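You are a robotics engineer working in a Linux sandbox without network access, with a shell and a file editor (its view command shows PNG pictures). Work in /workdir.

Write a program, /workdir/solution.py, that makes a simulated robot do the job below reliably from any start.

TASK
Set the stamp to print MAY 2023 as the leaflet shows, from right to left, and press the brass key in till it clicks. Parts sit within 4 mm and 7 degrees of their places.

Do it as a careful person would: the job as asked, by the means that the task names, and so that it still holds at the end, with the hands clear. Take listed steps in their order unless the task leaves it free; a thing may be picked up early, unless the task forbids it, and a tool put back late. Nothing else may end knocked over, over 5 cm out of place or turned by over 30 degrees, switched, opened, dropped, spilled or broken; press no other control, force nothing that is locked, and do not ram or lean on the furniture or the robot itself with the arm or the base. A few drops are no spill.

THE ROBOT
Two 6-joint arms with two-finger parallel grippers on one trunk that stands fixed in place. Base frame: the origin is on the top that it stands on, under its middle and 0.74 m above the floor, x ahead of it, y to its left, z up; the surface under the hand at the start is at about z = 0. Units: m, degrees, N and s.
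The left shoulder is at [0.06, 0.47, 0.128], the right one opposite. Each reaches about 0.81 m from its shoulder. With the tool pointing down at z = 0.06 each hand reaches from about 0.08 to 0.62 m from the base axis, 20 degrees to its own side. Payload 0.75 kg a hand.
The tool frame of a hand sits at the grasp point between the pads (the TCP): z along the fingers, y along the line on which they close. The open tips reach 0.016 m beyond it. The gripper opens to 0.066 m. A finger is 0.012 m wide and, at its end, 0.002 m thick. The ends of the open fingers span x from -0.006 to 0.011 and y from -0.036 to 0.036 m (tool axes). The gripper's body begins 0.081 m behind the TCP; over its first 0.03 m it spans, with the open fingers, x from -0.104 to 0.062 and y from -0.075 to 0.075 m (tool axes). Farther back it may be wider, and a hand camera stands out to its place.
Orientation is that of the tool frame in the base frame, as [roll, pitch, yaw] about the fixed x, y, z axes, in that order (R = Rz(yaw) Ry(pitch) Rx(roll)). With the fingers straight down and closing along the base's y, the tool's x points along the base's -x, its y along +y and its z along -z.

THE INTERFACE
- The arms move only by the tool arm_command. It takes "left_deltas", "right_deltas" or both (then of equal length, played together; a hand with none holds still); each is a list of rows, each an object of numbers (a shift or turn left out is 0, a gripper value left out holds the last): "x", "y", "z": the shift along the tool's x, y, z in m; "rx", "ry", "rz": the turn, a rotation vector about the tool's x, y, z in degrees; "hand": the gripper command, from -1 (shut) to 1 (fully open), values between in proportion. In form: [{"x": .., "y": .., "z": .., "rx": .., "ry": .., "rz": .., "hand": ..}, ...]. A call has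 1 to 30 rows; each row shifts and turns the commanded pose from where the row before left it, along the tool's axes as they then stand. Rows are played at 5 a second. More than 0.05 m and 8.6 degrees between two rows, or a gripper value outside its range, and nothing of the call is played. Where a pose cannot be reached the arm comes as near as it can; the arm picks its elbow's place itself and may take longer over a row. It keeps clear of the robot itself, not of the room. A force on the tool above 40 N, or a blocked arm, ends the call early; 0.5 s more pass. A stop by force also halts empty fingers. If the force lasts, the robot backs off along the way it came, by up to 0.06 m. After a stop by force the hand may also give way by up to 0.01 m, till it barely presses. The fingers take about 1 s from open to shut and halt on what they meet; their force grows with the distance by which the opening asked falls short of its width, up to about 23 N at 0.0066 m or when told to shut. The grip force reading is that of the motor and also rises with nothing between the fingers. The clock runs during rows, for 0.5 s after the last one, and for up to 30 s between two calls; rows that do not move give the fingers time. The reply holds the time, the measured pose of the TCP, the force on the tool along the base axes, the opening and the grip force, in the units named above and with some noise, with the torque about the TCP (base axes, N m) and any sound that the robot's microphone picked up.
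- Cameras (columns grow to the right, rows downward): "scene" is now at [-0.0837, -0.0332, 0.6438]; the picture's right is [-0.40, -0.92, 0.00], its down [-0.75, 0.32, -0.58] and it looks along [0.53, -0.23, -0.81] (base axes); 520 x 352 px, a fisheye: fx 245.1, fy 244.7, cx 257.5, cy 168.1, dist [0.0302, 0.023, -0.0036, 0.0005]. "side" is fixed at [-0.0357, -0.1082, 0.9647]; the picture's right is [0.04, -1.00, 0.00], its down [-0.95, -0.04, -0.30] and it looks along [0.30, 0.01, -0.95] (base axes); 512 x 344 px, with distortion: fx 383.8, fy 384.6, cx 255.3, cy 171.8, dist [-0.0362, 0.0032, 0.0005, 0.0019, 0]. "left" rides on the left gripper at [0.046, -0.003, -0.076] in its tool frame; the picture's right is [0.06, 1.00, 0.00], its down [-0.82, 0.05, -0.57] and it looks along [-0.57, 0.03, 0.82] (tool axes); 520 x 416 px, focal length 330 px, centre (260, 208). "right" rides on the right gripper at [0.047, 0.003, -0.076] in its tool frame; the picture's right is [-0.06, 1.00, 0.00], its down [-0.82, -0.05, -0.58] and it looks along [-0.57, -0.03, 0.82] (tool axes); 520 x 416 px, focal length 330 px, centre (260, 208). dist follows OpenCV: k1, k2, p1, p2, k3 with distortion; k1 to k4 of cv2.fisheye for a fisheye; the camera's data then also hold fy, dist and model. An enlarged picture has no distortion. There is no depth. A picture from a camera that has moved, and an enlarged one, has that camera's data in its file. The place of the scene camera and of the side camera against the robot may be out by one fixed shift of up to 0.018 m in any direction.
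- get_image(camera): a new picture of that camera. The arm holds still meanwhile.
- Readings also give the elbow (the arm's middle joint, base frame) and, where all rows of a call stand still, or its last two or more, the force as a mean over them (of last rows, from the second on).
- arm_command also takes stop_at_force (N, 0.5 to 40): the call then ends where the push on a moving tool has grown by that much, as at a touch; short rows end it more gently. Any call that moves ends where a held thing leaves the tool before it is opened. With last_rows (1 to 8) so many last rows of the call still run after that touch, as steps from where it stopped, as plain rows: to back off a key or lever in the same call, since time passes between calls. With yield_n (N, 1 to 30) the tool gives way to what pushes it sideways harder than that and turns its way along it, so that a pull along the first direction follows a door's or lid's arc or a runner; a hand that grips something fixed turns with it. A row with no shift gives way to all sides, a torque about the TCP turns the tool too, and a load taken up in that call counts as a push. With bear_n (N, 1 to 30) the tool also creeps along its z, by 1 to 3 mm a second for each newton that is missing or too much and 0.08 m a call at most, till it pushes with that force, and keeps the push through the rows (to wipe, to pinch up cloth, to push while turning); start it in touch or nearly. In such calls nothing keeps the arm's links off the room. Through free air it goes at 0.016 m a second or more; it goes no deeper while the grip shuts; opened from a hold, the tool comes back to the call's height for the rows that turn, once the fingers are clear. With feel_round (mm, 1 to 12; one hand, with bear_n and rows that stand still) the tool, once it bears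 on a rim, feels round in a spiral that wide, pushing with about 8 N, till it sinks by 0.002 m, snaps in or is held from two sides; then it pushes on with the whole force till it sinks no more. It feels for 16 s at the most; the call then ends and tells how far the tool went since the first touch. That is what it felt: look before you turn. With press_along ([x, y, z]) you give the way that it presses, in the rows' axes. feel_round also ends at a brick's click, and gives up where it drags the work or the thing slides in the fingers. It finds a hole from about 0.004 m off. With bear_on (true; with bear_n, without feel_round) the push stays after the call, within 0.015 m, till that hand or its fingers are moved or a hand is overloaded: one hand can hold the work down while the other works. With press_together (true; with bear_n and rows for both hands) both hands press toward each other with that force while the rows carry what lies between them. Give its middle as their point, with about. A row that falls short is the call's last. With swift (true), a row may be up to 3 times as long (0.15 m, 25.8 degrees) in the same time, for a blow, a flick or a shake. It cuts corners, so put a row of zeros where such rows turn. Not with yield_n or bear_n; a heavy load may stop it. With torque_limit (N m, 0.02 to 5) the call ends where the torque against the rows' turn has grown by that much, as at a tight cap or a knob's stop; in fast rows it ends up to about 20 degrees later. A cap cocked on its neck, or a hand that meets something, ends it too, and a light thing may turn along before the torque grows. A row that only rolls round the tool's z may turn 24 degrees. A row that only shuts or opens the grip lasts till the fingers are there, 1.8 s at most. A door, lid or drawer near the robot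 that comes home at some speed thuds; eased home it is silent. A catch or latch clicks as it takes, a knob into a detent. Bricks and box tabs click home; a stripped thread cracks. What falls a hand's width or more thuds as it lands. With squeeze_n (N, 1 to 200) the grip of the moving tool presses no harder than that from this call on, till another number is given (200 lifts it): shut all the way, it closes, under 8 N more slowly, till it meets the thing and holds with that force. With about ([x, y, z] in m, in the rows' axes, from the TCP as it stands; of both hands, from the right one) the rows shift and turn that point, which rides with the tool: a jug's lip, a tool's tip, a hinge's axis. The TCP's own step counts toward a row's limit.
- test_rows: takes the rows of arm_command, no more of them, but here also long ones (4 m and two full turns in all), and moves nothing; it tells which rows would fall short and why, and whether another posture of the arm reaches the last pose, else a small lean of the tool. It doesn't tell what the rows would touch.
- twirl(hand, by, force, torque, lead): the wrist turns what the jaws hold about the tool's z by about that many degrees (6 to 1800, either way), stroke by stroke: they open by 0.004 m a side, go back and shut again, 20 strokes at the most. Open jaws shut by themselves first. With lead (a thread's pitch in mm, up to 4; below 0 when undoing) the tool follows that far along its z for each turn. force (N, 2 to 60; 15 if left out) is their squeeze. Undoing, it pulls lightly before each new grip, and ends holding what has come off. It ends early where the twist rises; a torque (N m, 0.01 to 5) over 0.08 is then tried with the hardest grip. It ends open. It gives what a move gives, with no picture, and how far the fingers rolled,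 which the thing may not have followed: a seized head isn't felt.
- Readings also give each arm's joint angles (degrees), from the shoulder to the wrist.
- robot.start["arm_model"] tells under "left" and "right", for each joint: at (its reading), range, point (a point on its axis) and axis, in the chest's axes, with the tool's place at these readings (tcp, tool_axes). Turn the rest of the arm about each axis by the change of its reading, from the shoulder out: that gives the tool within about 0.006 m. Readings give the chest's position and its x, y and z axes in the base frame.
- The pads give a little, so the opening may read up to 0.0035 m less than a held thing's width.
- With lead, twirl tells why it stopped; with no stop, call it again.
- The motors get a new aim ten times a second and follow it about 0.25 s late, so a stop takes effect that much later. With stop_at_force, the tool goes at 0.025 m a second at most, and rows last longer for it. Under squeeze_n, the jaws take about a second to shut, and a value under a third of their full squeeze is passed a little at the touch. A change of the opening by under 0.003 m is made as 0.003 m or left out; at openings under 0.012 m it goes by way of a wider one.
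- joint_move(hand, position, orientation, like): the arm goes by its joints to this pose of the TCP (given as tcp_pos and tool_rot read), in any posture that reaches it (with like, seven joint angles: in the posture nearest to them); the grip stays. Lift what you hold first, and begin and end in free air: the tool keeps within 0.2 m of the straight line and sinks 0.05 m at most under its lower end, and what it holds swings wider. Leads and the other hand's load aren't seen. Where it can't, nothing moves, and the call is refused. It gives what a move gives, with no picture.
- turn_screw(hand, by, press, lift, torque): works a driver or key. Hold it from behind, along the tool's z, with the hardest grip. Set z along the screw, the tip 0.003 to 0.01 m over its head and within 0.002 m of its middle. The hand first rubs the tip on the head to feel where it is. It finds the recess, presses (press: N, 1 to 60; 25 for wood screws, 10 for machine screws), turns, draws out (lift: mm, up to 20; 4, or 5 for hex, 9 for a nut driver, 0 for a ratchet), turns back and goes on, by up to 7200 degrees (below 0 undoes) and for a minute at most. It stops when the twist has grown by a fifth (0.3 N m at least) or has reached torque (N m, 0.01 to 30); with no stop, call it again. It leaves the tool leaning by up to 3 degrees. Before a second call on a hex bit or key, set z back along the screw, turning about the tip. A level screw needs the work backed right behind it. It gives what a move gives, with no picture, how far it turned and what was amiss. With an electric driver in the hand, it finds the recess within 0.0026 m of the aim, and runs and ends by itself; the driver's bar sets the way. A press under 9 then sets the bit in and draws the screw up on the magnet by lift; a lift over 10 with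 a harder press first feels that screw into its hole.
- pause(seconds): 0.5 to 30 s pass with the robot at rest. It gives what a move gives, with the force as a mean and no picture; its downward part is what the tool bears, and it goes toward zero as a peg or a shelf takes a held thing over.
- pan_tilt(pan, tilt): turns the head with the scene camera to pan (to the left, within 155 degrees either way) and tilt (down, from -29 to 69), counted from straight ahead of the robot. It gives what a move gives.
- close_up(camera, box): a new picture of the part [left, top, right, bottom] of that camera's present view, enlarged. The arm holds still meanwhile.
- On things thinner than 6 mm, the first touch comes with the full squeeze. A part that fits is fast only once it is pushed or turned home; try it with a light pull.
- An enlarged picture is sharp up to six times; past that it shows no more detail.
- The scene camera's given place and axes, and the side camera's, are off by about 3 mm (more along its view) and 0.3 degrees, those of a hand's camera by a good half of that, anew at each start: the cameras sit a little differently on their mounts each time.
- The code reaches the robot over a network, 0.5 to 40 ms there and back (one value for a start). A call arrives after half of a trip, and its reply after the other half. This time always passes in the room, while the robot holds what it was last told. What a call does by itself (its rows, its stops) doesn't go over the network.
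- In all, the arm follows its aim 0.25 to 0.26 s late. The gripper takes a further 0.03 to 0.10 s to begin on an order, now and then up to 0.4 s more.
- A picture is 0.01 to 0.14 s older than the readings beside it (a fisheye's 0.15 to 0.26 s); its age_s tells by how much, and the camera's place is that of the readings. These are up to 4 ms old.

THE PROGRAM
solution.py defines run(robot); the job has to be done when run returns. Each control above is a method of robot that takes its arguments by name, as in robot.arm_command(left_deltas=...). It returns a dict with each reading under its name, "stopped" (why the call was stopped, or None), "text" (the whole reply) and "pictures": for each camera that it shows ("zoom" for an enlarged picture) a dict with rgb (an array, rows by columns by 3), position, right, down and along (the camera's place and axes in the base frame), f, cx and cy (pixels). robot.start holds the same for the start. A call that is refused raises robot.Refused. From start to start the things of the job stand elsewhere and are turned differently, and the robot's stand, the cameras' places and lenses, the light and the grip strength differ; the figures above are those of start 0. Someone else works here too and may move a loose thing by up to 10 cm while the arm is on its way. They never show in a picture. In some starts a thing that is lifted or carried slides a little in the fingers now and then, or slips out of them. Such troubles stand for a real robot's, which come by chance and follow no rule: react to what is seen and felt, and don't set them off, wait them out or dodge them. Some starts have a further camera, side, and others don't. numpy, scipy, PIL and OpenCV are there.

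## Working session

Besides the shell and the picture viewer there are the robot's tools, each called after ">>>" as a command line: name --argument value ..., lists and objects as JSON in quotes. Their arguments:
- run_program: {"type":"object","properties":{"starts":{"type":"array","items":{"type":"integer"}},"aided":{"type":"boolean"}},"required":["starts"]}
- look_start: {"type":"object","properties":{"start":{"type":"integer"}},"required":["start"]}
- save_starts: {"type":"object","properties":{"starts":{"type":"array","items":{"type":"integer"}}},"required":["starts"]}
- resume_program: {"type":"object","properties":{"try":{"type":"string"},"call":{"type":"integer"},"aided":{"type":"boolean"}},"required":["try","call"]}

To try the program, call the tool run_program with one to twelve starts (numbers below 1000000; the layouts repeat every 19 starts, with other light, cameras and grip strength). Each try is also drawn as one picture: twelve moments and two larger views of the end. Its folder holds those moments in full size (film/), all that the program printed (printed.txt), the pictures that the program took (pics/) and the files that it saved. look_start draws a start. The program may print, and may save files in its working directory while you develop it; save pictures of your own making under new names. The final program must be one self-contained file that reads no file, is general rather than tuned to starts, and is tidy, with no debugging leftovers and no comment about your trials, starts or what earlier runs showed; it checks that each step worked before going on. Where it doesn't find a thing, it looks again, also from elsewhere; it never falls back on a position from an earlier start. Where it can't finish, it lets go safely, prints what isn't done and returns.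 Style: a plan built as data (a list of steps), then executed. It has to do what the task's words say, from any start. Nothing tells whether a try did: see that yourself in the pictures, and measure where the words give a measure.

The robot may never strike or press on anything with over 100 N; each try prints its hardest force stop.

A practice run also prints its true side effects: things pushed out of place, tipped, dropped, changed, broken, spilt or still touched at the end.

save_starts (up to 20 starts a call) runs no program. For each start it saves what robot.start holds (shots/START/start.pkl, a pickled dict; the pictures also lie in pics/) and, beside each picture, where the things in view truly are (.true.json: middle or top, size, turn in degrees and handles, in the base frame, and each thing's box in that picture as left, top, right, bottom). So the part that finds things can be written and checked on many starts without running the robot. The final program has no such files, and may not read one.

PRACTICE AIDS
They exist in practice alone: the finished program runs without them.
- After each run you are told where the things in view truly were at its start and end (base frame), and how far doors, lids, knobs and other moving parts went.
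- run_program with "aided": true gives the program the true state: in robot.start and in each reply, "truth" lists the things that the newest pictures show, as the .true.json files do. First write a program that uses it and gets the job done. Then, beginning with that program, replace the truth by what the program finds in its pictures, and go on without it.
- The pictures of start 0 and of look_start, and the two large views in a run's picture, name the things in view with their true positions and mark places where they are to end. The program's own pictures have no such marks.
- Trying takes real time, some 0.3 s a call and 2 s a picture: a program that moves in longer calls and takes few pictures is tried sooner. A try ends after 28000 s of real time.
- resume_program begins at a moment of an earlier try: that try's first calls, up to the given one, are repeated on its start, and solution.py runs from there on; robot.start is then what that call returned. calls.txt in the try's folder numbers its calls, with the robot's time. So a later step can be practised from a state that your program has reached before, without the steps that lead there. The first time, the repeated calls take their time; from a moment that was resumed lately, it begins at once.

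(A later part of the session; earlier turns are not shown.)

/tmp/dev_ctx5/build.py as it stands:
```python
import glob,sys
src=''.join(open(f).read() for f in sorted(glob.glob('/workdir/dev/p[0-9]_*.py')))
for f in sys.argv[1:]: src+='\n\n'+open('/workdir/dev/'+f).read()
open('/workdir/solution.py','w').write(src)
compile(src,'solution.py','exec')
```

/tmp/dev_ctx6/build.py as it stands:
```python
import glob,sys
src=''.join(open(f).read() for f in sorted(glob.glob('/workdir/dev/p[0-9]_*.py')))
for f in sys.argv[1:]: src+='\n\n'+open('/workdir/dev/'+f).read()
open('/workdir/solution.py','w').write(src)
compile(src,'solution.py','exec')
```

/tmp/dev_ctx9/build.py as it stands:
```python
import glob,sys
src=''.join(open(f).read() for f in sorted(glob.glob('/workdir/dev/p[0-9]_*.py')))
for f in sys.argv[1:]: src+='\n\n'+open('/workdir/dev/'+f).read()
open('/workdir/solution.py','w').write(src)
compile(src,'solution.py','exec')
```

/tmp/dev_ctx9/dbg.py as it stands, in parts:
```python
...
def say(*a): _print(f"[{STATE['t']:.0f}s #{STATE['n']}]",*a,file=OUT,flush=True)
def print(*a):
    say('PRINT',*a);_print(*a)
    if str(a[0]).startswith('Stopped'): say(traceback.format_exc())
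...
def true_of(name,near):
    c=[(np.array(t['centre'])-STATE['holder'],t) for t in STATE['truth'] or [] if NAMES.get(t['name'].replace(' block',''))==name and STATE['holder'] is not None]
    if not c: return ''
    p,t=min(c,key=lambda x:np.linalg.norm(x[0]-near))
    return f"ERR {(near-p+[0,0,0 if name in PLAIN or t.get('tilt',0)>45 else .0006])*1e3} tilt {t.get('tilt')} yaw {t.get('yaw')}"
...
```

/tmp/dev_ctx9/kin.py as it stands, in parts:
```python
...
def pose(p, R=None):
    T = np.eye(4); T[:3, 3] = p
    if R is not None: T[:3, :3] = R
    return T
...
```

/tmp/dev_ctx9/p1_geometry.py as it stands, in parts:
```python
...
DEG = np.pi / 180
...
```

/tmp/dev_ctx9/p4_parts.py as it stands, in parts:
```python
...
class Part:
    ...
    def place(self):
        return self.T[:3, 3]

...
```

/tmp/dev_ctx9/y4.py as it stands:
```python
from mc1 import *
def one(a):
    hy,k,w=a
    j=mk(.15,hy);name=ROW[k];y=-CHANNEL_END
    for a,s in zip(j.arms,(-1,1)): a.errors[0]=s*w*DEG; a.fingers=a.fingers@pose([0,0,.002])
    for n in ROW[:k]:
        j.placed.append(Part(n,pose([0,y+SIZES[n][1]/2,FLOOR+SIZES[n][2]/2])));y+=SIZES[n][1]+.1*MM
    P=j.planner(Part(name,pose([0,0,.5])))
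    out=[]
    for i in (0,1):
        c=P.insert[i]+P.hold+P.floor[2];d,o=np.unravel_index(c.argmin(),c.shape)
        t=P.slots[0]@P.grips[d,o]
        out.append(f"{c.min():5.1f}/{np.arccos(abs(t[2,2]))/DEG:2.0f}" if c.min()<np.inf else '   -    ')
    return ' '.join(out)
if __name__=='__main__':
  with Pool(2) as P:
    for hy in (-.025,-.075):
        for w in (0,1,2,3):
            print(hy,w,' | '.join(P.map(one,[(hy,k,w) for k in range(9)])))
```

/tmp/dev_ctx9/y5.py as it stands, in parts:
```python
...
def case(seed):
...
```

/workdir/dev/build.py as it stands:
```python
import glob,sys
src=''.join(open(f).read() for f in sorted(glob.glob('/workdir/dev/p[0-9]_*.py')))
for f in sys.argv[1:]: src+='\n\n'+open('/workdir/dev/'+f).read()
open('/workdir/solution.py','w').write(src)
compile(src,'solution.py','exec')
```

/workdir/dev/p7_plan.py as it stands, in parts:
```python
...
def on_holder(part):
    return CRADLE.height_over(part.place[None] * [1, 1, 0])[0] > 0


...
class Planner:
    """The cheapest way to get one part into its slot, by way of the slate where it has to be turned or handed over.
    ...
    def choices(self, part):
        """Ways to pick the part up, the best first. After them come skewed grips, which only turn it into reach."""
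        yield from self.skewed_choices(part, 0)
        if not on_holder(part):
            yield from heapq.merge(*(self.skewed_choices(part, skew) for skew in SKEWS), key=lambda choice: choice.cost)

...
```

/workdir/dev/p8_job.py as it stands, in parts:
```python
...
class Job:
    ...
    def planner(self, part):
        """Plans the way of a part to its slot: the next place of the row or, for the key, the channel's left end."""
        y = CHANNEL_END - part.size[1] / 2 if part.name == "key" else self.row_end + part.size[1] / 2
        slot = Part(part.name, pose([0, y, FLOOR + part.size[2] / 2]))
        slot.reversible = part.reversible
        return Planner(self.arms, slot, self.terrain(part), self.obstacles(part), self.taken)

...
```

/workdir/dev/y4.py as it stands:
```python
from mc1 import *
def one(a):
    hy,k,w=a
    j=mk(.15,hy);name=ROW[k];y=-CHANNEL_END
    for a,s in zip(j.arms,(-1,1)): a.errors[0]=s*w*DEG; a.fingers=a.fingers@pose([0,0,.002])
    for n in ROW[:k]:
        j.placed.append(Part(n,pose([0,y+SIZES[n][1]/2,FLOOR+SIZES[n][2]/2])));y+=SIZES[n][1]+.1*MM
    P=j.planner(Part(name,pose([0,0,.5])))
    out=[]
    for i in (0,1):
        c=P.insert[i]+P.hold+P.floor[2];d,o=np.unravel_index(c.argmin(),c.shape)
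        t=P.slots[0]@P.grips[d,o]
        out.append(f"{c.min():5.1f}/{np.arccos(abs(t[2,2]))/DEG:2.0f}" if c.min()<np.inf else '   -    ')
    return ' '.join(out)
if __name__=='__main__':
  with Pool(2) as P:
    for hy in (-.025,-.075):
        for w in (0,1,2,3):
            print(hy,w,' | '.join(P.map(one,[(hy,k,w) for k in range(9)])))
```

```bash
cd /workdir/dev; sed -i 's/t=P.slots\[0\]@P.grips\[d,o\]/si=P.insert_costs(j.arms[i],P.grips[d,o][None],1)[:,0].argmin();t=P.slots[si]@P.grips[d,o]/; s#/DEG:2.0f}" if#/DEG:2.0f}/{abs(P.slots[si][2,0])/DEG:.0f}" if#' y4.py; time timeout 550 python3 y4.py
cat > y6.py <<'EOF'
from y5 import *
def one(seed):
    hx,hy,j,name,parts=case(seed)
    P=j.planner(Part(name,pose([0,0,.5])));ins=(P.insert+P.hold+P.floor[2]).min()<np.inf;out=[]
    for p in parts:
        c=next(P.choices(p),None)
        out.append((hx,hy,p.place[0]+hx,p.place[1]+hy,ins,c is not None,c is not None and np.abs(c.grip[:3,1]).max()>.999))
    return out
if __name__=='__main__':
    with Pool(2) as P: out=np.array(sum(P.map(one,range(int(sys.argv[1]))),[]))
    for hx in(.15,.2):
        for sel in (out[:,3]>-.2,out[:,3]<-.2):
            o=out[(out[:,0]==hx)&sel];print(hx,len(o),np.round(100-100*o[:,4:].mean(0),1))
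    print(out[out[:,5]==0]*1000)
EOF
time timeout 500 python3 y6.py 100
```

```text
-0.025 0   1.0/20/0   4.3/35/4 |   1.5/20/0   3.9/40/2 |   2.1/20/0   3.3/35/2 |   5.0/ 6/4   4.6/30/2 |   3.3/15/2   2.8/35/0 |   3.7/16/4   2.3/30/0 |   4.1/16/4   2.0/30/0 |   5.3/20/4   2.0/25/0 |    -       2.1/25/0
-0.025 1   1.3/20/0   5.8/50/4 |   2.0/20/0   4.8/40/4 |   2.9/20/2   4.3/35/4 |    -       5.8/30/4 |   4.2/16/4   3.7/35/2 |   4.7/20/4   3.2/40/0 |    -       2.8/35/0 |    -       2.6/30/0 |    -       2.6/30/0
-0.025 2   1.9/20/0    -     |   2.9/20/2   6.7/50/4 |   3.8/20/4   5.3/45/4 |    -       7.4/50/2 |    -       4.5/45/2 |    -       4.0/40/2 |    -       3.6/40/0 |    -       3.3/40/0 |    -       3.2/35/0
-0.025 3   2.7/20/2    -     |   3.7/25/2    -     |   5.0/25/4    -     |    -       8.7/50/4 |    -       5.4/45/4 |    -       4.9/45/4 |    -       4.2/45/2 |    -       4.0/45/0 |    -       3.9/40/0
-0.075 0   0.6/ 5/0    -     |   0.8/10/0   5.7/50/4 |   1.1/15/0   4.9/40/4 |   3.5/ 2/2   6.5/35/4 |   1.9/15/0   4.3/35/4 |   2.2/15/0   3.9/35/2 |   2.8/15/2   3.5/35/2 |   3.4/15/2   3.3/40/0 |   4.2/11/4   3.2/35/0
-0.075 1   0.8/10/0    -     |   1.1/15/0    -     |   1.5/15/0    -     |   4.3/ 5/2   8.3/50/4 |   2.7/15/2   5.4/45/4 |   2.9/15/2   4.9/40/4 |   3.6/16/4   4.4/35/4 |   4.2/16/4   4.2/30/4 |   5.3/16/4   4.1/35/2
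-0.075 2   0.9/15/0    -     |   1.3/20/0    -     |   2.0/20/0    -     |   5.2/ 6/4    -     |   3.5/15/2    -     |   3.8/16/4   6.0/50/4 |   4.3/16/4   5.4/45/4 |   5.4/20/4   5.1/40/4 |    -       4.9/40/2
-0.075 3   1.0/20/0    -     |   1.8/20/0    -     |   2.7/20/2    -     |    -        -     |   4.1/16/4    -     |   4.7/20/4    -     |    -        -     |    -       6.1/50/4 |    -       5.8/40/4
0.15 516 [ 0.   1.6 16.9]
0.15 109 [0.  0.  7.3]
0.2 1458 [0.  0.  2.3]
0.2 417 [0.  0.2 4.8]
[[ 150.    -25.     95.65  -31.37 1000.      0.      0.  ]
 [ 150.    -75.     95.67 -110.46 1000.      0.      0.  ]
 [ 200.    -75.     83.03 -339.14 1000.      0.      0.  ]
 [ 150.    -75.     99.98  -76.32 1000.      0.      0.  ]
 [ 150.    -25.     95.06  -72.37 1000.      0.      0.  ]
 [ 150.    -25.    103.58  -71.66 1000.      0.      0.  ]
 [ 150.    -25.     95.71  -35.45 1000.      0.      0.  ]
 [ 150.    -75.     94.87  -73.58 1000.      0.      0.  ]
 [ 150.    -25.    100.9   -20.48 1000.      0.      0.  ]]
real	0m54.889s
user	1m18.308s
sys	0m12.013s

real	1m46.665s
user	3m9.617s
sys	0m16.536s
```

```bash
cd /workdir/dev; cat > x7.py <<'EOF'
TILTS=np.array([4])*DEG
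TURNED=[]
_sk=Planner.skewed_choices
def sk_(self,part,skew):
    if skew==0 and not on_holder(part) and not part.handled and not any(np.linalg.norm(p-part.place)<.015 for p in TURNED): return iter(())
    return _sk(self,part,skew)
Planner.skewed_choices=sk_
_pick=Job.pick
def pick_(job,part):
    p=part.place.copy();r=_pick(job,part)
    if not job.held: TURNED.append(p);say('TURNED',part.name,true_of(part.name,p))
    return r
Job.pick=pick_
EOF
python3 build.py dbg.py x7.py
```

```text
(no output)
```

>>> run_program --starts '[52,23,36]' --aided true

```text
start 52: the program ran to its end; ended at 1520 s after 1205 calls; force stops 0; side effects: none; picture: runs/038_start52/film.png
truly, at the start (base frame, m): letter m block middle [0.301, -0.086, 0.027], turned 62.0 degrees; letter a block middle [0.375, -0.2, 0.01], turned 113.0 degrees; letter y block middle [0.088, -0.039, 0.008], turned 119.0 degrees; blank spacer middle [0.272, 0.027, 0.025], turned 97.0 degrees; figure two block middle [0.278, -0.362, 0.007], turned 110.0 degrees; figure zero block middle [0.361, -0.153, 0.007], turned 146.0 degrees; figure two block middle [0.104, 0.107, 0.007], turned -84.0 degrees; figure three block middle [0.378, 0.081, 0.01], turned 96.0 degrees; locking key middle [0.193, -0.387, 0.007], turned -17.0 degrees; cloth middle [0.336, 0.675, 0.019], its own corners [[0.416, 0.665, 0.001], [0.372, 0.584, 0.003], [0.228, 0.609, 0.022], [0.361, 0.732, 0.003]], 23% lying open; letter j block middle [0.29, -0.255, 0.027], turned -89.0 degrees; letter n block middle [0.23, -0.255, 0.027], turned -91.0 degrees; ink pad block middle [0.16, 0.672, 0.013], turned -90.0 degrees; figure four block middle [0.23, 0.16, 0.027], turned -92.0 degrees; red ink pad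 lid middle [0.075, 0.597, 0.008], turned -73.0 degrees; type holder middle [0.2, -0.075, 0.03], turned -90.0 degrees
truly, at the end (base frame, m): letter m block middle [0.2, -0.132, 0.047], turned -90.0 degrees; letter a block middle [0.2, -0.112, 0.047], turned -90.0 degrees; letter y block middle [0.2, -0.095, 0.047], turned -90.0 degrees; blank spacer middle [0.201, -0.083, 0.045], turned 90.0 degrees; figure two block middle [0.2, -0.071, 0.047], turned -90.0 degrees; figure zero block middle [0.201, -0.057, 0.047], turned 90.0 degrees; figure two block middle [0.201, -0.043, 0.047], turned -90.0 degrees; figure three block middle [0.2, -0.03, 0.047], turned -90.0 degrees; locking key middle [0.2, -0.016, 0.045], turned 90.0 degrees; letter j block middle [0.29, -0.255, 0.027], turned -89.0 degrees; letter n block middle [0.23, -0.255, 0.027], turned -91.0 degrees; cloth middle [0.336, 0.675, 0.019], its own corners [[0.416, 0.665, 0.001], [0.372, 0.584, 0.003], [0.228, 0.609, 0.022], [0.361, 0.732, 0.003]], 23% lying open; red ink pad lid middle [0.075, 0.597, 0.008], turned -73.0 degrees; ink pad block middle [0.16, 0.672, 0.013], turned -90.0 degrees; figure four block middle [0.23, 0.16, 0.027], turned -92.0 degrees; letter u block middle [0.17, 0.16, 0.027], turned -88.0 degrees
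The key does not click; turning it over
The stamp is set to MAY 2023 and locked.
sim 1520 calls 1205 real 2010 cpu 191 MB 397

start 23: the program ran to its end; ended at 998 s after 813 calls; force stops 0; side effects: none; picture: runs/038_start23/film.png
truly, at the start (base frame, m): letter m block middle [0.096, -0.048, 0.027], turned 137.0 degrees; letter a block middle [0.282, -0.141, 0.027], turned 53.0 degrees; letter y block middle [0.225, -0.264, 0.027], turned -57.0 degrees; blank spacer middle [0.083, -0.095, 0.025], turned -136.0 degrees; figure two block middle [0.254, -0.09, 0.027], turned -176.0 degrees; figure zero block middle [0.251, -0.016, 0.027], turned 25.0 degrees; figure two block middle [0.274, 0.029, 0.027], turned 9.0 degrees; figure three block middle [0.215, 0.016, 0.027], turned -46.0 degrees; locking key middle [0.308, -0.19, 0.011], turned -10.0 degrees; letter j block middle [0.24, -0.205, 0.027], turned -89.0 degrees; cloth middle [0.286, 0.725, 0.019], its own corners [[0.365, 0.715, 0.001], [0.321, 0.634, 0.003], [0.178, 0.659, 0.022], [0.31, 0.782, 0.003]], 23% lying open; letter n block middle [0.18, -0.205, 0.027], turned -91.0 degrees; stamp leaflet middle [0.452, -0.059, 0.133], turned -93.0 degrees; figure four block middle [0.18, 0.21, 0.027], turned -92.0 degrees; letter u block middle [0.12, 0.21, 0.027], turned -87.0 degrees; ink pad block middle [0.11, 0.722, 0.013], turned -90.0 degrees
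truly, at the end (base frame, m): letter m block middle [0.15, -0.082, 0.047], turned -90.0 degrees; letter a block middle [0.151, -0.062, 0.047], turned -90.0 degrees; letter y block middle [0.15, -0.045, 0.047], turned -90.0 degrees; blank spacer middle [0.151, -0.033, 0.045], turned 90.0 degrees; figure two block middle [0.151, -0.021, 0.047], turned -90.0 degrees; figure zero block middle [0.151, -0.007, 0.047], turned 90.0 degrees; figure two block middle [0.151, 0.007, 0.047], turned -90.0 degrees; figure three block middle [0.151, 0.02, 0.047], turned -90.0 degrees; locking key middle [0.15, 0.034, 0.045], turned 90.0 degrees; letter j block middle [0.24, -0.205, 0.027], turned -89.0 degrees; figure four block middle [0.18, 0.21, 0.027], turned -92.0 degrees; letter n block middle [0.18, -0.205, 0.027], turned -91.0 degrees; letter u block middle [0.12, 0.21, 0.027], turned -87.0 degrees; cloth middle [0.286, 0.725, 0.019], its own corners [[0.365, 0.715, 0.001], [0.321, 0.634, 0.003], [0.178, 0.659, 0.022], [0.31, 0.782, 0.003]], 23% lying open; red ink pad lid middle [0.025, 0.647, 0.008], turned -73.0 degrees; ink pad block middle [0.11, 0.722, 0.013], turned -90.0 degrees
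the 2 is not where it was; looking again
The key does not click; turning it over
The stamp is set to MAY 2023 and locked.
sim 998 calls 813 real 1383 cpu 137 MB 390

start 36: the program ran to its end; ended at 1353 s after 1112 calls; force stops 0; side effects: none; picture: runs/038_start36/film.png
truly, at the start (base frame, m): letter m block middle [0.3, 0.041, 0.027], turned -180.0 degrees; letter a block middle [0.093, -0.021, 0.01], turned 82.0 degrees; letter y block middle [0.353, -0.082, 0.01], turned -174.0 degrees; blank spacer middle [0.275, -0.005, 0.025], turned 25.0 degrees; figure two block middle [0.19, -0.32, 0.01], turned 105.0 degrees; figure zero block middle [0.375, -0.187, 0.01], turned 82.0 degrees; figure two block middle [0.16, -0.149, 0.027], turned -48.0 degrees; figure three block middle [0.184, -0.222, 0.027], turned -141.0 degrees; locking key middle [0.128, -0.287, 0.021], turned -102.0 degrees; cloth middle [0.336, 0.725, 0.019], its own corners [[0.415, 0.715, 0.001], [0.371, 0.634, 0.003], [0.228, 0.659, 0.022], [0.36, 0.782, 0.003]], 23% lying open; figure four block middle [0.23, 0.21, 0.027], turned -92.0 degrees; letter u block middle [0.17, 0.21, 0.027], turned -87.0 degrees; ink pad block middle [0.16, 0.722, 0.013], turned -90.0 degrees; letter j block middle [0.29, -0.205, 0.027], turned -89.0 degrees; red ink pad lid middle [0.075, 0.647, 0.008], turned -73.0 degrees; letter n block middle [0.23, -0.205, 0.027], turned -91.0 degrees
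truly, at the end (base frame, m): letter m block middle [0.2, -0.082, 0.047], turned -90.0 degrees; letter a block middle [0.2, -0.062, 0.047], turned -90.0 degrees; letter y block middle [0.2, -0.045, 0.047], turned -90.0 degrees; blank spacer middle [0.2, -0.032, 0.045], turned -90.0 degrees; figure two block middle [0.2, 0.007, 0.047], turned -90.0 degrees; figure zero block middle [0.2, -0.007, 0.047], turned 90.0 degrees; figure two block middle [0.2, -0.021, 0.047], turned -90.0 degrees; figure three block middle [0.2, 0.02, 0.047], turned -90.0 degrees; locking key middle [0.2, 0.034, 0.045], turned 90.0 degrees; letter j block middle [0.29, -0.205, 0.027], turned -89.0 degrees; figure four block middle [0.23, 0.21, 0.027], turned -92.0 degrees; letter n block middle [0.23, -0.205, 0.027], turned -91.0 degrees; letter u block middle [0.17, 0.21, 0.027], turned -87.0 degrees; cloth middle [0.336, 0.725, 0.019], its own corners [[0.415, 0.715, 0.001], [0.371, 0.634, 0.003], [0.228, 0.659, 0.022], [0.36, 0.782, 0.003]], 23% lying open; red ink pad lid middle [0.075, 0.647, 0.008], turned -73.0 degrees; ink pad block middle [0.16, 0.722, 0.013], turned -90.0 degrees
The key does not click; turning it over
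The stamp is set to MAY 2023 and locked.
sim 1353 calls 1112 real 1791 cpu 174 MB 394
```

```bash
cd /workdir/dev; python3 build.py; grep -h -A1 "TURNED" ../runs/038_start*/dbg.txt | grep -v "^--" | cut -c1-150 | head -60; grep -h "withdraw\|CHECK" ../runs/038_start*/dbg.txt | cut -c1-120
```

```text
[105s #74] TURNED M ERR [ 0.2 -0.2  0. ] tilt 0 yaw 146.0
[109s #79] inspect right M -> M 1.05 up [-0.  0.  1.] [-54.5 -23.4  26.4] moved [-0.3  0.1 -0. ] {} ERR [-0.5 -0.4 -0. ] tilt 0 yaw 146.0
[175s #135] TURNED A ERR [-1.3 -1.6 -0. ] tilt 0 yaw 45.0
[179s #140] inspect right A -> A 1.24 up [-0. -0.  1.] [ 132.6 -115.9   26.4] moved [0.7 0.5 0. ] {} ERR [-0.4 -0.9 -0. ] tilt 0 yaw 45.0
[233s #190] TURNED Y ERR [0.  0.2 0. ] tilt 0 yaw -66.0
[237s #195] inspect right Y -> Y 1.32 up [-0. -0.  1.] [  74.8 -239.4   26.4] moved [-0.4 -0.5  0. ] {} ERR [-0.2 -0.4  0. ] tilt 0 yaw -66.0
[302s #250] TURNED spacer ERR [-0.2  0.2 -0.5] tilt 0 yaw -136.0
[306s #255] inspect left spacer -> spacer 0.69 up [-0.  0.  1.] [-67.4 -69.4  24.5] moved [-0.3  0.7 -0. ] {} ERR [-0.4  0.6 -0.5] tilt 0 yaw -136.0
[435s #356] TURNED 2 ERR [ 0.3  0.1 -0. ] tilt 0 yaw 168.0
[439s #361] inspect right 2 -> 2 1.2 up [-0. -0.  1.] [  47.  -130.5   26.3] moved [-0.2 -0.7 -0. ] {} ERR [ 0.  -0.5 -0.1] tilt 0 yaw 168.0
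[505s #415] TURNED 0 ERR [ 0.3  0.2 -0. ] tilt 0 yaw 33.0
[508s #420] inspect left 0 -> 0 0.91 up [-0. -0.  1.] [101.4   9.2  26.4] moved [-0.1  0.   0. ] {} ERR [0.4 0.2 0. ] tilt 0 yaw 33.0
[565s #470] TURNED 2 ERR [ 3.2  0.1 -0. ] tilt 0 yaw -2.0
[568s #475] inspect left 2 -> 2 1.14 up [ 0. -0.  1.] [120.9  54.5  26.4] moved [-3.3  0.2 -0. ] {} ERR [-0.1  0.5 -0. ] tilt 0 yaw -2.0
[639s #531] TURNED 3 ERR [ 2.   0.9 -0. ] tilt 0 yaw -56.0
[643s #536] inspect left 3 -> 3 0.94 up [-0.  0.  1.] [63.4 40.4 26.4] moved [-1.6 -0.7  0. ] {'J': -0.35} ERR [ 0.4  0.4 -0. ] tilt 0 yaw -56.0
[716s #593] TURNED key ERR [ 2.3 -1.  -0.5] tilt 180 yaw -21.0
[721s #598] inspect right key -> key 0.46 up [ 0.  0. -1.] [ 158.  -165.6   10.5] moved [-0.9 -0.   0. ] {} ERR [ 1.  -0.6 -0.5] tilt 180 yaw -21.0
[115s #79] TURNED M ERR [0.8 0.1 0. ] tilt 0 yaw 172.0
[118s #84] inspect left M -> M 1.25 up [ 0. -0.  1.] [100.7  66.2  26.4] moved [ 0.2  0.2 -0. ] {} ERR [ 0.7  0.2 -0. ] tilt 0 yaw 172.0
[178s #131] TURNED A ERR [-0.5 -0.9 -0.1] tilt 90 yaw 91.0
[185s #136] inspect right A -> A 0.83 up [-1.  0. -0.] [-105.4    0.9    9.9] moved [ 1.9 -1.1 -0.1] {'Y': -0.27, '4': -0.32, 'U': -0.05, '0': -0.39} 
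[240s #178] TURNED A ERR [-0.7  3.   0. ] tilt 90 yaw -144.0
[244s #183] inspect right A -> A 1.29 up [-1. -0.  0.] [101.5 -31.4  24. ] moved [ 1.6 -1.7  0. ] {} ERR [ 0.5  0.6 -0. ] tilt 90 yaw -144.0
[302s #226] TURNED A ERR [-0.3 -1.5 -0. ] tilt 0 yaw 35.0
[306s #231] inspect right A -> A 1.27 up [ 0. -0.  1.] [ 91.3 -87.8  26.4] moved [1.4 1.2 0.1] {} ERR [1.3 0.2 0. ] tilt 0 yaw 35.0
[366s #282] TURNED Y ERR [ 2.3  0.  -0. ] tilt 90 yaw 179.0
[370s #287] inspect right Y -> Y 1.15 up [-1. -0.  0.] [152.8 -56.4  10. ] moved [-1.3  0.8 -0. ] {'A': -0.37} ERR [ 0.8  0.6 -0. ] tilt 90 yaw 179.0
[426s #336] TURNED Y ERR [ 0.7 -0.2 -0. ] tilt 90 yaw -156.0
[431s #341] inspect right Y -> Y 1.16 up [-1.  0.  0.] [120.6 -38.7  24. ] moved [0.1 0.6 0. ] {} ERR [ 0.6  0.3 -0. ] tilt 90 yaw -156.0
[523s #421] TURNED spacer ERR [ 0.2 -0.  -0.5] tilt 0 yaw 24.0
[526s #426] inspect right spacer -> spacer 0.52 up [ 0. -0.  1.] [75.2 20.2 24.5] moved [-0.3  0.5 -0. ] {} ERR [ 0.2  0.2 -0.5] tilt 0 yaw 24.0
[581s #476] TURNED 2 ERR [-1.1  3.  -0. ] tilt 0 yaw -62.0
[584s #481] inspect right 2 -> 2 1.1 up [-0. -0.  1.] [ -39.4 -126.9   26.4] moved [ 0.6 -2.7  0. ] {} ERR [-0.4  0.1 -0. ] tilt 0 yaw -62.0
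[635s #528] TURNED 0 ERR [-0.1  2.   0. ] tilt 90 yaw 94.0
[639s #533] inspect right 0 -> 0 0.69 up [1. 0. 0.] [ 174.7 -164.4   10. ] moved [-0.7 -2.4 -0. ] {'4': -0.29, 'U': -0.4, 'Y': -0.24, 'A': -0.35, '3':
[695s #575] TURNED 0 ERR [-0.2  1.  -0. ] tilt 90 yaw 23.0
[700s #580] inspect right 0 -> 0 1.05 up [-1.  0.  0.] [90.3  0.6 24. ] moved [ 1.3 -0.4 -0. ] {} ERR [ 0.3  0.6 -0. ] tilt 90 yaw 23.0
[804s #662] TURNED 2 ERR [-0.3 -0.2 -0. ] tilt 90 yaw 104.0
[813s #667] inspect right 2 -> 2 0.73 up [-1. -0.  0.] [  -8.6 -294.8   10. ] moved [-0.2  0.8  0. ] {'4': -0.37, 'Y': -0.32, '3': -0.29, 'J': -0.34, 
[925s #746] TURNED 2 ERR [ 1.5 -1.8 -0. ] tilt 0 yaw 136.0
[928s #751] inspect left 2 -> 2 0.91 up [ 0. -0.  1.] [ -0.9 171.4  26.4] moved [-1.3  2.7  0. ] {} ERR [ 0.1  0.4 -0. ] tilt 0 yaw 136.0
[986s #800] TURNED 3 ERR [0.3 0.3 0. ] tilt 0 yaw -153.0
[990s #805] inspect right 3 -> 3 0.97 up [-0. -0.  1.] [ -16.  -196.8   26.4] moved [-0.1  0.2  0. ] {'J': -0.27} ERR [-0.   0.2  0. ] tilt 0 yaw -153
[1070s #872] TURNED key ERR [-0.8 -0.7 -0. ] tilt 90 yaw -91.0
[1077s #877] inspect right key -> key 0.97 up [-0. -1.  0.] [ -71.4 -263.    21. ] moved [ 0.5 -1.  -0. ] {} ERR [-0.4 -1.  -0. ] tilt 90 yaw -91.0
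[113s #77] TURNED M ERR [-0.8 -2.5 -0. ] tilt 0 yaw 56.0
[116s #82] inspect right M -> M 1.3 up [ 0. -0.  1.] [101.9  -9.5  26.4] moved [0.7 2.2 0. ] {} ERR [-0.1 -0.5 -0. ] tilt 0 yaw 56.0
[177s #132] TURNED A ERR [ 1.2 -0.2 -0.1] tilt 90 yaw 102.0
[184s #137] inspect right A -> A 0.84 up [ 1. -0.  0.] [ 174.4 -127.2    9.8] moved [-1.  -1.  -0.1] {'4': -0.18, 'U': -0.05, 'Y': -0.13, '3': -0.3, '
[239s #181] TURNED Y ERR [-0.1  0.4  0.2] tilt 90 yaw -168.0
[244s #186] inspect right A -> A 1.06 up [ 1.  0. -0.] [91.  -0.1 24. ] moved [ 1.  -0.1  0. ] {} ERR [-0.   0.9  0. ] tilt 90 yaw 45.0
[260s #197] TURNED A ERR [ 1.  -0.1  0. ] tilt 90 yaw 37.0
[265s #202] inspect right A -> A 1.28 up [ 1. -0. -0.] [90.5  0.9 24. ] moved [-0.1  1.1  0. ] {} ERR [ 0.5  0.9 -0. ] tilt 90 yaw 37.0
[319s #244] TURNED A ERR [-1.6 -0.4 -0. ] tilt 0 yaw -142.0
[322s #249] inspect right A -> A 1.21 up [-0.  0.  1.] [  72.2 -121.    26.3] moved [ 1.8 -0.5 -0. ] {} ERR [ 0.2 -1.  -0.1] tilt 0 yaw -142.0
[383s #300] TURNED 0 ERR [-256.5  260.1   -0. ] tilt 90 yaw 146.0
[394s #306] inspect right Y -> Y 1.04 up [-0. -1.  0.] [-111.8   36.3    8.2] moved [ 0.3  0.  -0. ] {'4': -0.05, 'U': -0.25, 'A': -0.2} ERR [0.2 0.3 
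[534s #418] TURNED spacer ERR [ 1.2  1.1 -0.5] tilt 0 yaw 99.0
[538s #423] inspect right spacer -> spacer 0.62 up [0. 0. 1.] [ 71.6 101.7  24.5] moved [-0.6 -0.7  0. ] {} ERR [ 0.6  0.7 -0.5] tilt 0 yaw 99.0
[150s #115] CHECK M 1.23 [ -0.  -56.1  46.4] ERR [-0.   0.9  0. ] tilt 0 yaw -90.0
[216s #174] CHECK A 1.4 [  0.3 -37.1  46.4] ERR [ 0.3 -0.1 -0. ] tilt 0 yaw -90.0
[275s #231] CHECK Y 1.38 [  0.3 -20.   46.4] ERR [ 0.3 -0.  -0. ] tilt 0 yaw -90.0
[383s #321] CHECK spacer 0.59 [ 0.3 -7.3 44.5] ERR [-0.7 -0.3 -0.5] tilt 0 yaw 89.0
[482s #398] CHECK 2 1.21 [ 0.5  4.2 46.4] ERR [-0.5  0.2  0. ] tilt 0 yaw -90.0
[541s #453] CHECK 0 1.03 [ 0.3 20.2 46.4] ERR [0.3 0.2 0. ] tilt 0 yaw 91.0
[610s #512] CHECK 2 1.02 [ 0.2 32.3 46.4] ERR [0.2 0.3 0. ] tilt 0 yaw -90.0
[690s #575] CHECK 3 0.86 [ 0.4 45.6 46.4] ERR [-0.6  0.6  0. ] tilt 0 yaw -89.0
[766s #636] CHECK key 0.67 [ 0.  60.  44.5] ERR [ 0.   0.  -0.5] tilt 180 yaw 89.0
[834s #687]   withdraw 5
[862s #713] CHECK 3 0.94 [ 0.2 46.4 46.4] ERR [0.2 1.4 0. ] tilt 0 yaw -90.0
[150s #115] CHECK M 1.4 [  0.3 -55.9  46.5] ERR [0.3 1.1 0.1] tilt 0 yaw -90.0
[343s #266] CHECK A 1.07 [  0.4 -37.2  46.4] ERR [ 0.4 -0.2 -0. ] tilt 0 yaw -90.0
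[504s #405] CHECK Y 1.3 [  0.3 -19.7  46.4] ERR [ 0.3  0.3 -0. ] tilt 0 yaw -90.0
[563s #460] CHECK spacer 0.6 [ 0.6 -7.  44.5] ERR [-0.4  0.  -0.5] tilt 0 yaw -90.0
[614s #512] CHECK 2 1.13 [ 0.5  4.1 46.4] ERR [-0.5  0.1  0. ] tilt 0 yaw -90.0
[778s #645] CHECK 0 1.09 [ 0.2 18.  46.4] ERR [ 0.2 -0.   0. ] tilt 0 yaw 90.0
[960s #782] CHECK 2 1.15 [ 0.4 32.6 46.4] ERR [-0.6  0.6  0. ] tilt 0 yaw -90.0
[1029s #837]   withdraw 5
[1048s #855] CHECK 3 0.97 [ 0.3 45.6 46.4] ERR [-0.7  0.6  0. ] tilt 0 yaw -90.0
[1154s #939] CHECK key 0.56 [ 0.3 60.7 44.5] ERR [ 0.3  0.7 -0.5] tilt 180 yaw -90.0
[1218s #993]   withdraw 5
[1238s #1013] CHECK 3 0.93 [ 0.1 46.7 46.4] ERR [0.1 0.7 0. ] tilt 0 yaw -90.0
[151s #115] CHECK M 1.45 [  0.3 -56.5  46.4] ERR [ 0.3  0.5 -0. ] tilt 0 yaw -90.0
[353s #281] CHECK A 1.08 [  0.1 -37.   46.4] ERR [ 0.1 -0.  -0. ] tilt 0 yaw -90.0
[514s #403] CHECK Y 1.21 [  0.2 -20.5  46.4] ERR [ 0.2 -0.5 -0. ] tilt 0 yaw -90.0
[570s #455] CHECK spacer 0.57 [ 0.4 -7.4 44.5] ERR [-0.6 -0.4 -0.5] tilt 0 yaw 90.0
[690s #545] CHECK 2 1.09 [ 0.3  3.7 46.4] ERR [ 0.3 -0.3  0. ] tilt 0 yaw -90.0
[915s #721] CHECK 0 1.05 [ 0.2 18.  46.4] ERR [-0.8  0.   0. ] tilt 0 yaw 90.0
[1017s #810] CHECK 2 1.17 [ 0.4 33.1 46.4] ERR [-0.6  0.1  0. ] tilt 0 yaw -90.0
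[1187s #944] CHECK 3 0.94 [ 0.2 45.7 46.4] ERR [ 0.2 -0.3 -0. ] tilt 0 yaw -90.0
[1298s #1033] CHECK key 0.54 [ 0.6 60.1 44.5] ERR [-0.4  0.1 -0.5] tilt 180 yaw -90.0
[1360s #1084]   withdraw 5
[1385s #1104] CHECK 3 0.9 [ 0.2 45.7 46.4] ERR [0.2 0.7 0. ] tilt 0 yaw -90.0
```

```bash
cd /workdir/dev; cp ../solution.py ../final_v2.py; cat > x4.py <<'EOF'
def dump_state(job,part,fn):
    pickle.dump(dict(arms=[{k:v for k,v in a.__dict__.items() if k not in('robot','sightings','reply')} for a in job.arms],
        leaflet=[(b.T,b.half) for b in job.leaflet],loose=[p.__dict__ for p in job.loose],placed=[p.__dict__ for p in job.placed],part=part.__dict__),open(fn,'wb'))
_missed=Job.missed
def missed_(job,part,why):
    if 'reach' in why: dump_state(job,part,f"state{STATE['n']}.pkl")
    return _missed(job,part,why)
Job.missed=missed_
EOF
python3 build.py dbg.py x4.py
```

```text
(no output)
```

>>> run_program --starts '[109,99,112,96,108,101]' --aided true

```text
start 109: the program ran to its end; ended at 1330 s after 1069 calls; force stops 0; side effects: none; picture: runs/039_start109/film.png
truly, at the start (base frame, m): letter m block middle [0.301, -0.086, 0.027], turned 62.0 degrees; letter a block middle [0.375, -0.2, 0.01], turned 113.0 degrees; letter y block middle [0.088, -0.039, 0.008], turned 119.0 degrees; blank spacer middle [0.272, 0.027, 0.025], turned 97.0 degrees; figure two block middle [0.278, -0.362, 0.007], turned 110.0 degrees; figure zero block middle [0.361, -0.153, 0.007], turned 146.0 degrees; figure two block middle [0.104, 0.107, 0.007], turned -84.0 degrees; figure three block middle [0.378, 0.081, 0.01], turned 96.0 degrees; locking key middle [0.193, -0.387, 0.007], turned -17.0 degrees; letter j block middle [0.29, -0.255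, 0.027], turned -89.0 degrees; letter n block middle [0.23, -0.255, 0.027], turned -91.0 degrees; cloth middle [0.336, 0.675, 0.019], its own corners [[0.416, 0.665, 0.001], [0.372, 0.584, 0.003], [0.228, 0.609, 0.022], [0.361, 0.732, 0.003]], 23% lying open; stamp leaflet middle [0.498, -0.089, 0.133], turned -87.0 degrees; ink pad block middle [0.16, 0.672, 0.013], turned -90.0 degrees; type holder middle [0.2, -0.075, 0.03], turned -90.0 degrees; typesetting slate middle [0.23, -0.075, 0.011], turned -90.0 degrees
truly, at the end (base frame, m): letter m block middle [0.2, -0.131, 0.047], turned -90.0 degrees; letter a block middle [0.2, -0.112, 0.047], turned -90.0 degrees; letter y block middle [0.2, -0.095, 0.047], turned -90.0 degrees; blank spacer middle [0.2, -0.082, 0.045], turned -90.0 degrees; figure two block middle [0.2, -0.071, 0.047], turned -90.0 degrees; figure zero block middle [0.2, -0.057, 0.047], turned 90.0 degrees; figure two block middle [0.2, -0.043, 0.047], turned -90.0 degrees; figure three block middle [0.2, -0.03, 0.047], turned -90.0 degrees; locking key middle [0.2, -0.016, 0.045], turned 90.0 degrees; letter j block middle [0.29, -0.255, 0.027], turned -89.0 degrees; letter n block middle [0.23, -0.255, 0.027], turned -91.0 degrees; cloth middle [0.336, 0.675, 0.019], its own corners [[0.416, 0.665, 0.001], [0.372, 0.584, 0.003], [0.228, 0.609, 0.022], [0.361, 0.732, 0.003]], 23% lying open; red ink pad lid middle [0.075, 0.597, 0.008], turned -73.0 degrees; ink pad block middle [0.16, 0.672, 0.013], turned -90.0 degrees; figure four block middle [0.23, 0.16, 0.027], turned -92.0 degrees; letter u block middle [0.17, 0.16, 0.027], turned -88.0 degrees
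The 3 does not stand in its place; setting it again
The key does not click; turning it over
The stamp is set to MAY 2023 and locked.
sim 1330 calls 1069 real 1812 cpu 149 MB 747

start 99: the program ran to its end; ended at 878 s after 714 calls; force stops 0; side effects: none; picture: runs/039_start99/film.png
truly, at the start (base frame, m): letter m block middle [0.096, -0.048, 0.027], turned 137.0 degrees; letter a block middle [0.282, -0.141, 0.027], turned 53.0 degrees; letter y block middle [0.225, -0.264, 0.027], turned -57.0 degrees; blank spacer middle [0.083, -0.095, 0.025], turned -136.0 degrees; figure two block middle [0.254, -0.09, 0.027], turned -176.0 degrees; figure zero block middle [0.251, -0.016, 0.027], turned 25.0 degrees; figure two block middle [0.274, 0.029, 0.027], turned 9.0 degrees; figure three block middle [0.215, 0.016, 0.027], turned -46.0 degrees; locking key middle [0.308, -0.19, 0.011], turned -10.0 degrees; stamp leaflet middle [0.452, -0.059, 0.133], turned -93.0 degrees; type holder middle [0.15, -0.025, 0.03], turned -90.0 degrees; typesetting slate middle [0.18, -0.025, 0.011], turned -90.0 degrees; letter j block middle [0.24, -0.205, 0.027], turned -89.0 degrees; figure four block middle [0.18, 0.21, 0.027], turned -92.0 degrees; letter n block middle [0.18, -0.205, 0.027], turned -91.0 degrees; letter u block middle [0.12, 0.21, 0.027], turned -87.0 degrees
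truly, at the end (base frame, m): letter m block middle [0.15, -0.081, 0.047], turned -90.0 degrees; letter a block middle [0.149, -0.062, 0.047], turned -90.0 degrees; letter y block middle [0.15, -0.045, 0.047], turned -90.0 degrees; blank spacer middle [0.15, -0.032, 0.045], turned -90.0 degrees; figure two block middle [0.15, -0.021, 0.047], turned -90.0 degrees; figure zero block middle [0.15, -0.007, 0.047], turned 90.0 degrees; figure two block middle [0.15, 0.007, 0.047], turned -90.0 degrees; figure three block middle [0.15, 0.02, 0.047], turned -90.0 degrees; locking key middle [0.15, 0.035, 0.045], turned -90.0 degrees; letter j block middle [0.24, -0.205, 0.027], turned -89.0 degrees; figure four block middle [0.18, 0.21, 0.027], turned -92.0 degrees; letter n block middle [0.18, -0.205, 0.027], turned -91.0 degrees; letter u block middle [0.12, 0.21, 0.027], turned -87.0 degrees; cloth middle [0.286, 0.725, 0.019], its own corners [[0.365, 0.715, 0.001], [0.321, 0.634, 0.003], [0.178, 0.659, 0.022], [0.31, 0.782, 0.003]], 23% lying open; red ink pad lid middle [0.025, 0.647, 0.008], turned -73.0 degrees; ink pad block middle [0.11, 0.722, 0.013], turned -90.0 degrees
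the A is not where it was; looking again
The key does not click; turning it over
The stamp is set to MAY 2023 and locked.
sim 878 calls 714 real 1271 cpu 108 MB 722

start 112: the program ran to its end; ended at 1324 s after 1078 calls; force stops 0; side effects: none; picture: runs/039_start112/film.png
truly, at the start (base frame, m): letter m block middle [0.3, 0.041, 0.027], turned -180.0 degrees; letter a block middle [0.093, -0.021, 0.01], turned 82.0 degrees; letter y block middle [0.353, -0.082, 0.01], turned -174.0 degrees; blank spacer middle [0.275, -0.005, 0.025], turned 25.0 degrees; figure two block middle [0.19, -0.32, 0.01], turned 105.0 degrees; figure zero block middle [0.375, -0.187, 0.01], turned 82.0 degrees; figure two block middle [0.16, -0.149, 0.027], turned -48.0 degrees; figure three block middle [0.184, -0.222, 0.027], turned -141.0 degrees; locking key middle [0.128, -0.287, 0.021], turned -102.0 degrees; cloth middle [0.336, 0.725, 0.019], its own corners [[0.415, 0.715, 0.001], [0.371, 0.634, 0.003], [0.228, 0.659, 0.022], [0.36, 0.782, 0.003]], 23% lying open; figure four block middle [0.23, 0.21, 0.027], turned -92.0 degrees; letter j block middle [0.29, -0.205, 0.027], turned -89.0 degrees; letter u block middle [0.17, 0.21, 0.027], turned -87.0 degrees; letter n block middle [0.23, -0.205, 0.027], turned -91.0 degrees; ink pad block middle [0.16, 0.722, 0.013], turned -90.0 degrees; red ink pad lid middle [0.075, 0.647, 0.008], turned -73.0 degrees
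truly, at the end (base frame, m): letter m block middle [0.2, -0.081, 0.047], turned -90.0 degrees; letter a block middle [0.2, -0.062, 0.047], turned -90.0 degrees; letter y block middle [0.2, -0.045, 0.047], turned -90.0 degrees; blank spacer middle [0.2, -0.032, 0.045], turned -90.0 degrees; figure two block middle [0.2, 0.007, 0.047], turned -90.0 degrees; figure zero block middle [0.2, -0.007, 0.047], turned -90.0 degrees; figure two block middle [0.2, -0.021, 0.047], turned -90.0 degrees; figure three block middle [0.2, 0.02, 0.047], turned -90.0 degrees; locking key middle [0.2, 0.034, 0.045], turned 90.0 degrees; letter j block middle [0.29, -0.205, 0.027], turned -89.0 degrees; figure four block middle [0.23, 0.21, 0.027], turned -92.0 degrees; letter n block middle [0.23, -0.205, 0.027], turned -91.0 degrees; letter u block middle [0.17, 0.21, 0.027], turned -87.0 degrees; cloth middle [0.336, 0.725, 0.019], its own corners [[0.415, 0.715, 0.001], [0.371, 0.634, 0.003], [0.228, 0.659, 0.022], [0.36, 0.782, 0.003]], 23% lying open; red ink pad lid middle [0.075, 0.647, 0.008], turned -73.0 degrees; ink pad block middle [0.16, 0.722, 0.013], turned -90.0 degrees
The key does not click; turning it over
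the left arm was stopped: stopped in row 6 (left hand): the held thing left the tool; the commanded pose is now the measured one; looking again
The key does not click; turning it over
The stamp is set to MAY 2023 and locked.
sim 1324 calls 1078 real 1811 cpu 162 MB 745

start 96: the program ran to its end; ended at 619 s after 503 calls; force stops 0; side effects: none; picture: runs/039_start96/film.png
truly, at the start (base frame, m): letter m block middle [0.329, 0.049, 0.027], turned -128.0 degrees; letter a block middle [0.158, -0.142, 0.027], turned -30.0 degrees; letter y block middle [0.121, -0.17, 0.027], turned 22.0 degrees; blank spacer middle [0.315, 0.152, 0.025], turned -7.0 degrees; figure two block middle [0.219, 0.122, 0.027], turned -84.0 degrees; figure zero block middle [0.082, 0.061, 0.007], turned 40.0 degrees; figure two block middle [0.248, 0.066, 0.027], turned 158.0 degrees; figure three block middle [0.284, 0.123, 0.027], turned 69.0 degrees; locking key middle [0.259, -0.312, 0.01], turned -87.0 degrees; stamp leaflet middle [0.458, -0.037, 0.133], turned -89.0 degrees; letter j block middle [0.29, -0.205, 0.027], turned -89.0 degrees; type holder middle [0.2, -0.025, 0.03], turned -90.0 degrees; typesetting slate middle [0.23, -0.025, 0.011], turned -90.0 degrees; figure four block middle [0.23, 0.21, 0.027], turned -92.0 degrees; letter n block middle [0.23, -0.205, 0.027], turned -91.0 degrees; letter u block middle [0.17, 0.21, 0.027], turned -88.0 degrees
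truly, at the end (base frame, m): letter m block middle [0.201, -0.082, 0.047], turned -90.0 degrees; letter a block middle [0.2, -0.062, 0.047], turned -90.0 degrees; letter y block middle [0.2, -0.045, 0.047], turned -90.0 degrees; blank spacer middle [0.201, -0.033, 0.045], turned 90.0 degrees; figure two block middle [0.201, -0.021, 0.047], turned -90.0 degrees; figure zero block middle [0.201, -0.007, 0.047], turned 90.0 degrees; figure two block middle [0.201, 0.007, 0.047], turned -90.0 degrees; figure three block middle [0.201, 0.02, 0.047], turned -90.0 degrees; locking key middle [0.2, 0.034, 0.045], turned -90.0 degrees; figure four block middle [0.23, 0.21, 0.027], turned -92.0 degrees; letter j block middle [0.29, -0.205, 0.027], turned -89.0 degrees; letter n block middle [0.23, -0.205, 0.027], turned -91.0 degrees; letter u block middle [0.17, 0.21, 0.027], turned -88.0 degrees; cloth middle [0.336, 0.725, 0.019], its own corners [[0.416, 0.715, 0.001], [0.372, 0.634, 0.003], [0.228, 0.659, 0.022], [0.361, 0.782, 0.003]], 23% lying open; ink pad block middle [0.16, 0.722, 0.013], turned -90.0 degrees
The stamp is set to MAY 2023 and locked.
sim 619 calls 503 real 904 cpu 78 MB 736

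start 108: the program ran to its end; ended at 811 s after 632 calls; force stops 0; side effects: none; picture: runs/039_start108/film.png
truly, at the start (base frame, m): letter m block middle [0.274, -0.121, 0.027], turned 6.0 degrees; letter a block middle [0.137, 0.235, 0.027], turned 169.0 degrees; letter y block middle [0.307, -0.241, 0.027], turned 102.0 degrees; blank spacer middle [0.09, -0.077, 0.005], turned -173.0 degrees; figure two block middle [0.089, -0.203, 0.013], turned 173.0 degrees; figure zero block middle [0.149, -0.321, 0.007], turned -59.0 degrees; figure two block middle [0.209, 0.083, 0.027], turned -169.0 degrees; figure three block middle [0.174, -0.124, 0.027], turned 116.0 degrees; locking key middle [0.13, -0.131, 0.021], turned 76.0 degrees; letter j block middle [0.29, -0.205, 0.027], turned -89.0 degrees; letter n block middle [0.23, -0.205, 0.027], turned -91.0 degrees; cloth middle [0.336, 0.725, 0.019], its own corners [[0.416, 0.715, 0.001], [0.372, 0.634, 0.003], [0.228, 0.659, 0.022], [0.361, 0.782, 0.003]], 23% lying open; figure four block middle [0.23, 0.21, 0.027], turned -92.0 degrees; letter u block middle [0.17, 0.21, 0.027], turned -88.0 degrees; ink pad block middle [0.16, 0.722, 0.013], turned -90.0 degrees; red ink pad lid middle [0.075, 0.647, 0.008], turned -73.0 degrees
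truly, at the end (base frame, m): letter m block middle [0.2, -0.081, 0.047], turned -90.0 degrees; letter a block middle [0.2, -0.062, 0.047], turned -90.0 degrees; letter y block middle [0.2, -0.045, 0.047], turned -90.0 degrees; blank spacer middle [0.2, -0.032, 0.045], turned 90.0 degrees; figure two block middle [0.2, -0.021, 0.047], turned -90.0 degrees; figure zero block middle [0.2, -0.007, 0.047], turned 90.0 degrees; figure two block middle [0.201, 0.007, 0.047], turned -90.0 degrees; figure three block middle [0.2, 0.02, 0.047], turned -90.0 degrees; locking key middle [0.2, 0.035, 0.045], turned -90.0 degrees; figure four block middle [0.23, 0.21, 0.027], turned -92.0 degrees; letter j block middle [0.29, -0.205, 0.027], turned -89.0 degrees; letter n block middle [0.23, -0.205, 0.027], turned -91.0 degrees; letter u block middle [0.17, 0.21, 0.027], turned -88.0 degrees; cloth middle [0.336, 0.725, 0.019], its own corners [[0.416, 0.715, 0.001], [0.372, 0.634, 0.003], [0.228, 0.659, 0.022], [0.361, 0.782, 0.003]], 23% lying open; red ink pad lid middle [0.075, 0.647, 0.008], turned -73.0 degrees; ink pad block middle [0.16, 0.722, 0.013], turned -90.0 degrees
the M is not where it was; looking again
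The stamp is set to MAY 2023 and locked.
sim 811 calls 632 real 1187 cpu 122 MB 755

start 101: the program ran to its end; ended at 882 s after 715 calls; force stops 0; side effects: none; picture: runs/039_start101/film.png
truly, at the start (base frame, m): letter m block middle [0.331, 0.135, 0.027], turned 30.0 degrees; letter a block middle [0.093, 0.089, 0.009], turned -4.0 degrees; letter y block middle [0.137, -0.353, 0.013], turned -100.0 degrees; blank spacer middle [0.268, 0.102, 0.025], turned -157.0 degrees; figure two block middle [0.176, 0.115, 0.027], turned -162.0 degrees; figure zero block middle [0.33, 0.053, 0.027], turned 138.0 degrees; figure two block middle [0.27, 0.207, 0.027], turned -172.0 degrees; figure three block middle [0.307, -0.094, 0.027], turned -147.0 degrees; locking key middle [0.227, -0.331, 0.007], turned 12.0 degrees; letter j block middle [0.29, -0.205, 0.027], turned -89.0 degrees; stamp leaflet middle [0.502, -0.001, 0.133], turned -89.0 degrees; figure four block middle [0.23, 0.21, 0.027], turned -92.0 degrees; letter n block middle [0.23, -0.205, 0.027], turned -91.0 degrees; letter u block middle [0.17, 0.21, 0.027], turned -88.0 degrees; type holder middle [0.2, -0.025, 0.03], turned -90.0 degrees; typesetting slate middle [0.23, -0.025, 0.011], turned -90.0 degrees
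truly, at the end (base frame, m): letter m block middle [0.2, -0.081, 0.047], turned -90.0 degrees; letter a block middle [0.2, -0.061, 0.047], turned -90.0 degrees; letter y block middle [0.2, -0.044, 0.047], turned -90.0 degrees; blank spacer middle [0.2, -0.032, 0.045], turned 90.0 degrees; figure two block middle [0.2, 0.008, 0.047], turned -90.0 degrees; figure zero block middle [0.2, -0.006, 0.047], turned -90.0 degrees; figure two block middle [0.2, -0.02, 0.047], turned -90.0 degrees; figure three block middle [0.2, 0.021, 0.047], turned -90.0 degrees; locking key middle [0.2, 0.035, 0.045], turned 90.0 degrees; letter j block middle [0.29, -0.205, 0.027], turned -89.0 degrees; figure four block middle [0.23, 0.21, 0.027], turned -92.0 degrees; letter n block middle [0.23, -0.205, 0.027], turned -91.0 degrees; letter u block middle [0.17, 0.21, 0.027], turned -88.0 degrees; cloth middle [0.336, 0.725, 0.019], its own corners [[0.416, 0.715, 0.001], [0.372, 0.634, 0.003], [0.228, 0.659, 0.022], [0.361, 0.782, 0.003]], 23% lying open; ink pad block middle [0.16, 0.722, 0.013], turned -90.0 degrees; blue ink pad lid middle [0.075, 0.722, 0.008], turned -88.0 degrees
The key does not click; turning it over
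The stamp is set to MAY 2023 and locked.
sim 882 calls 715 real 1306 cpu 100 MB 729
```

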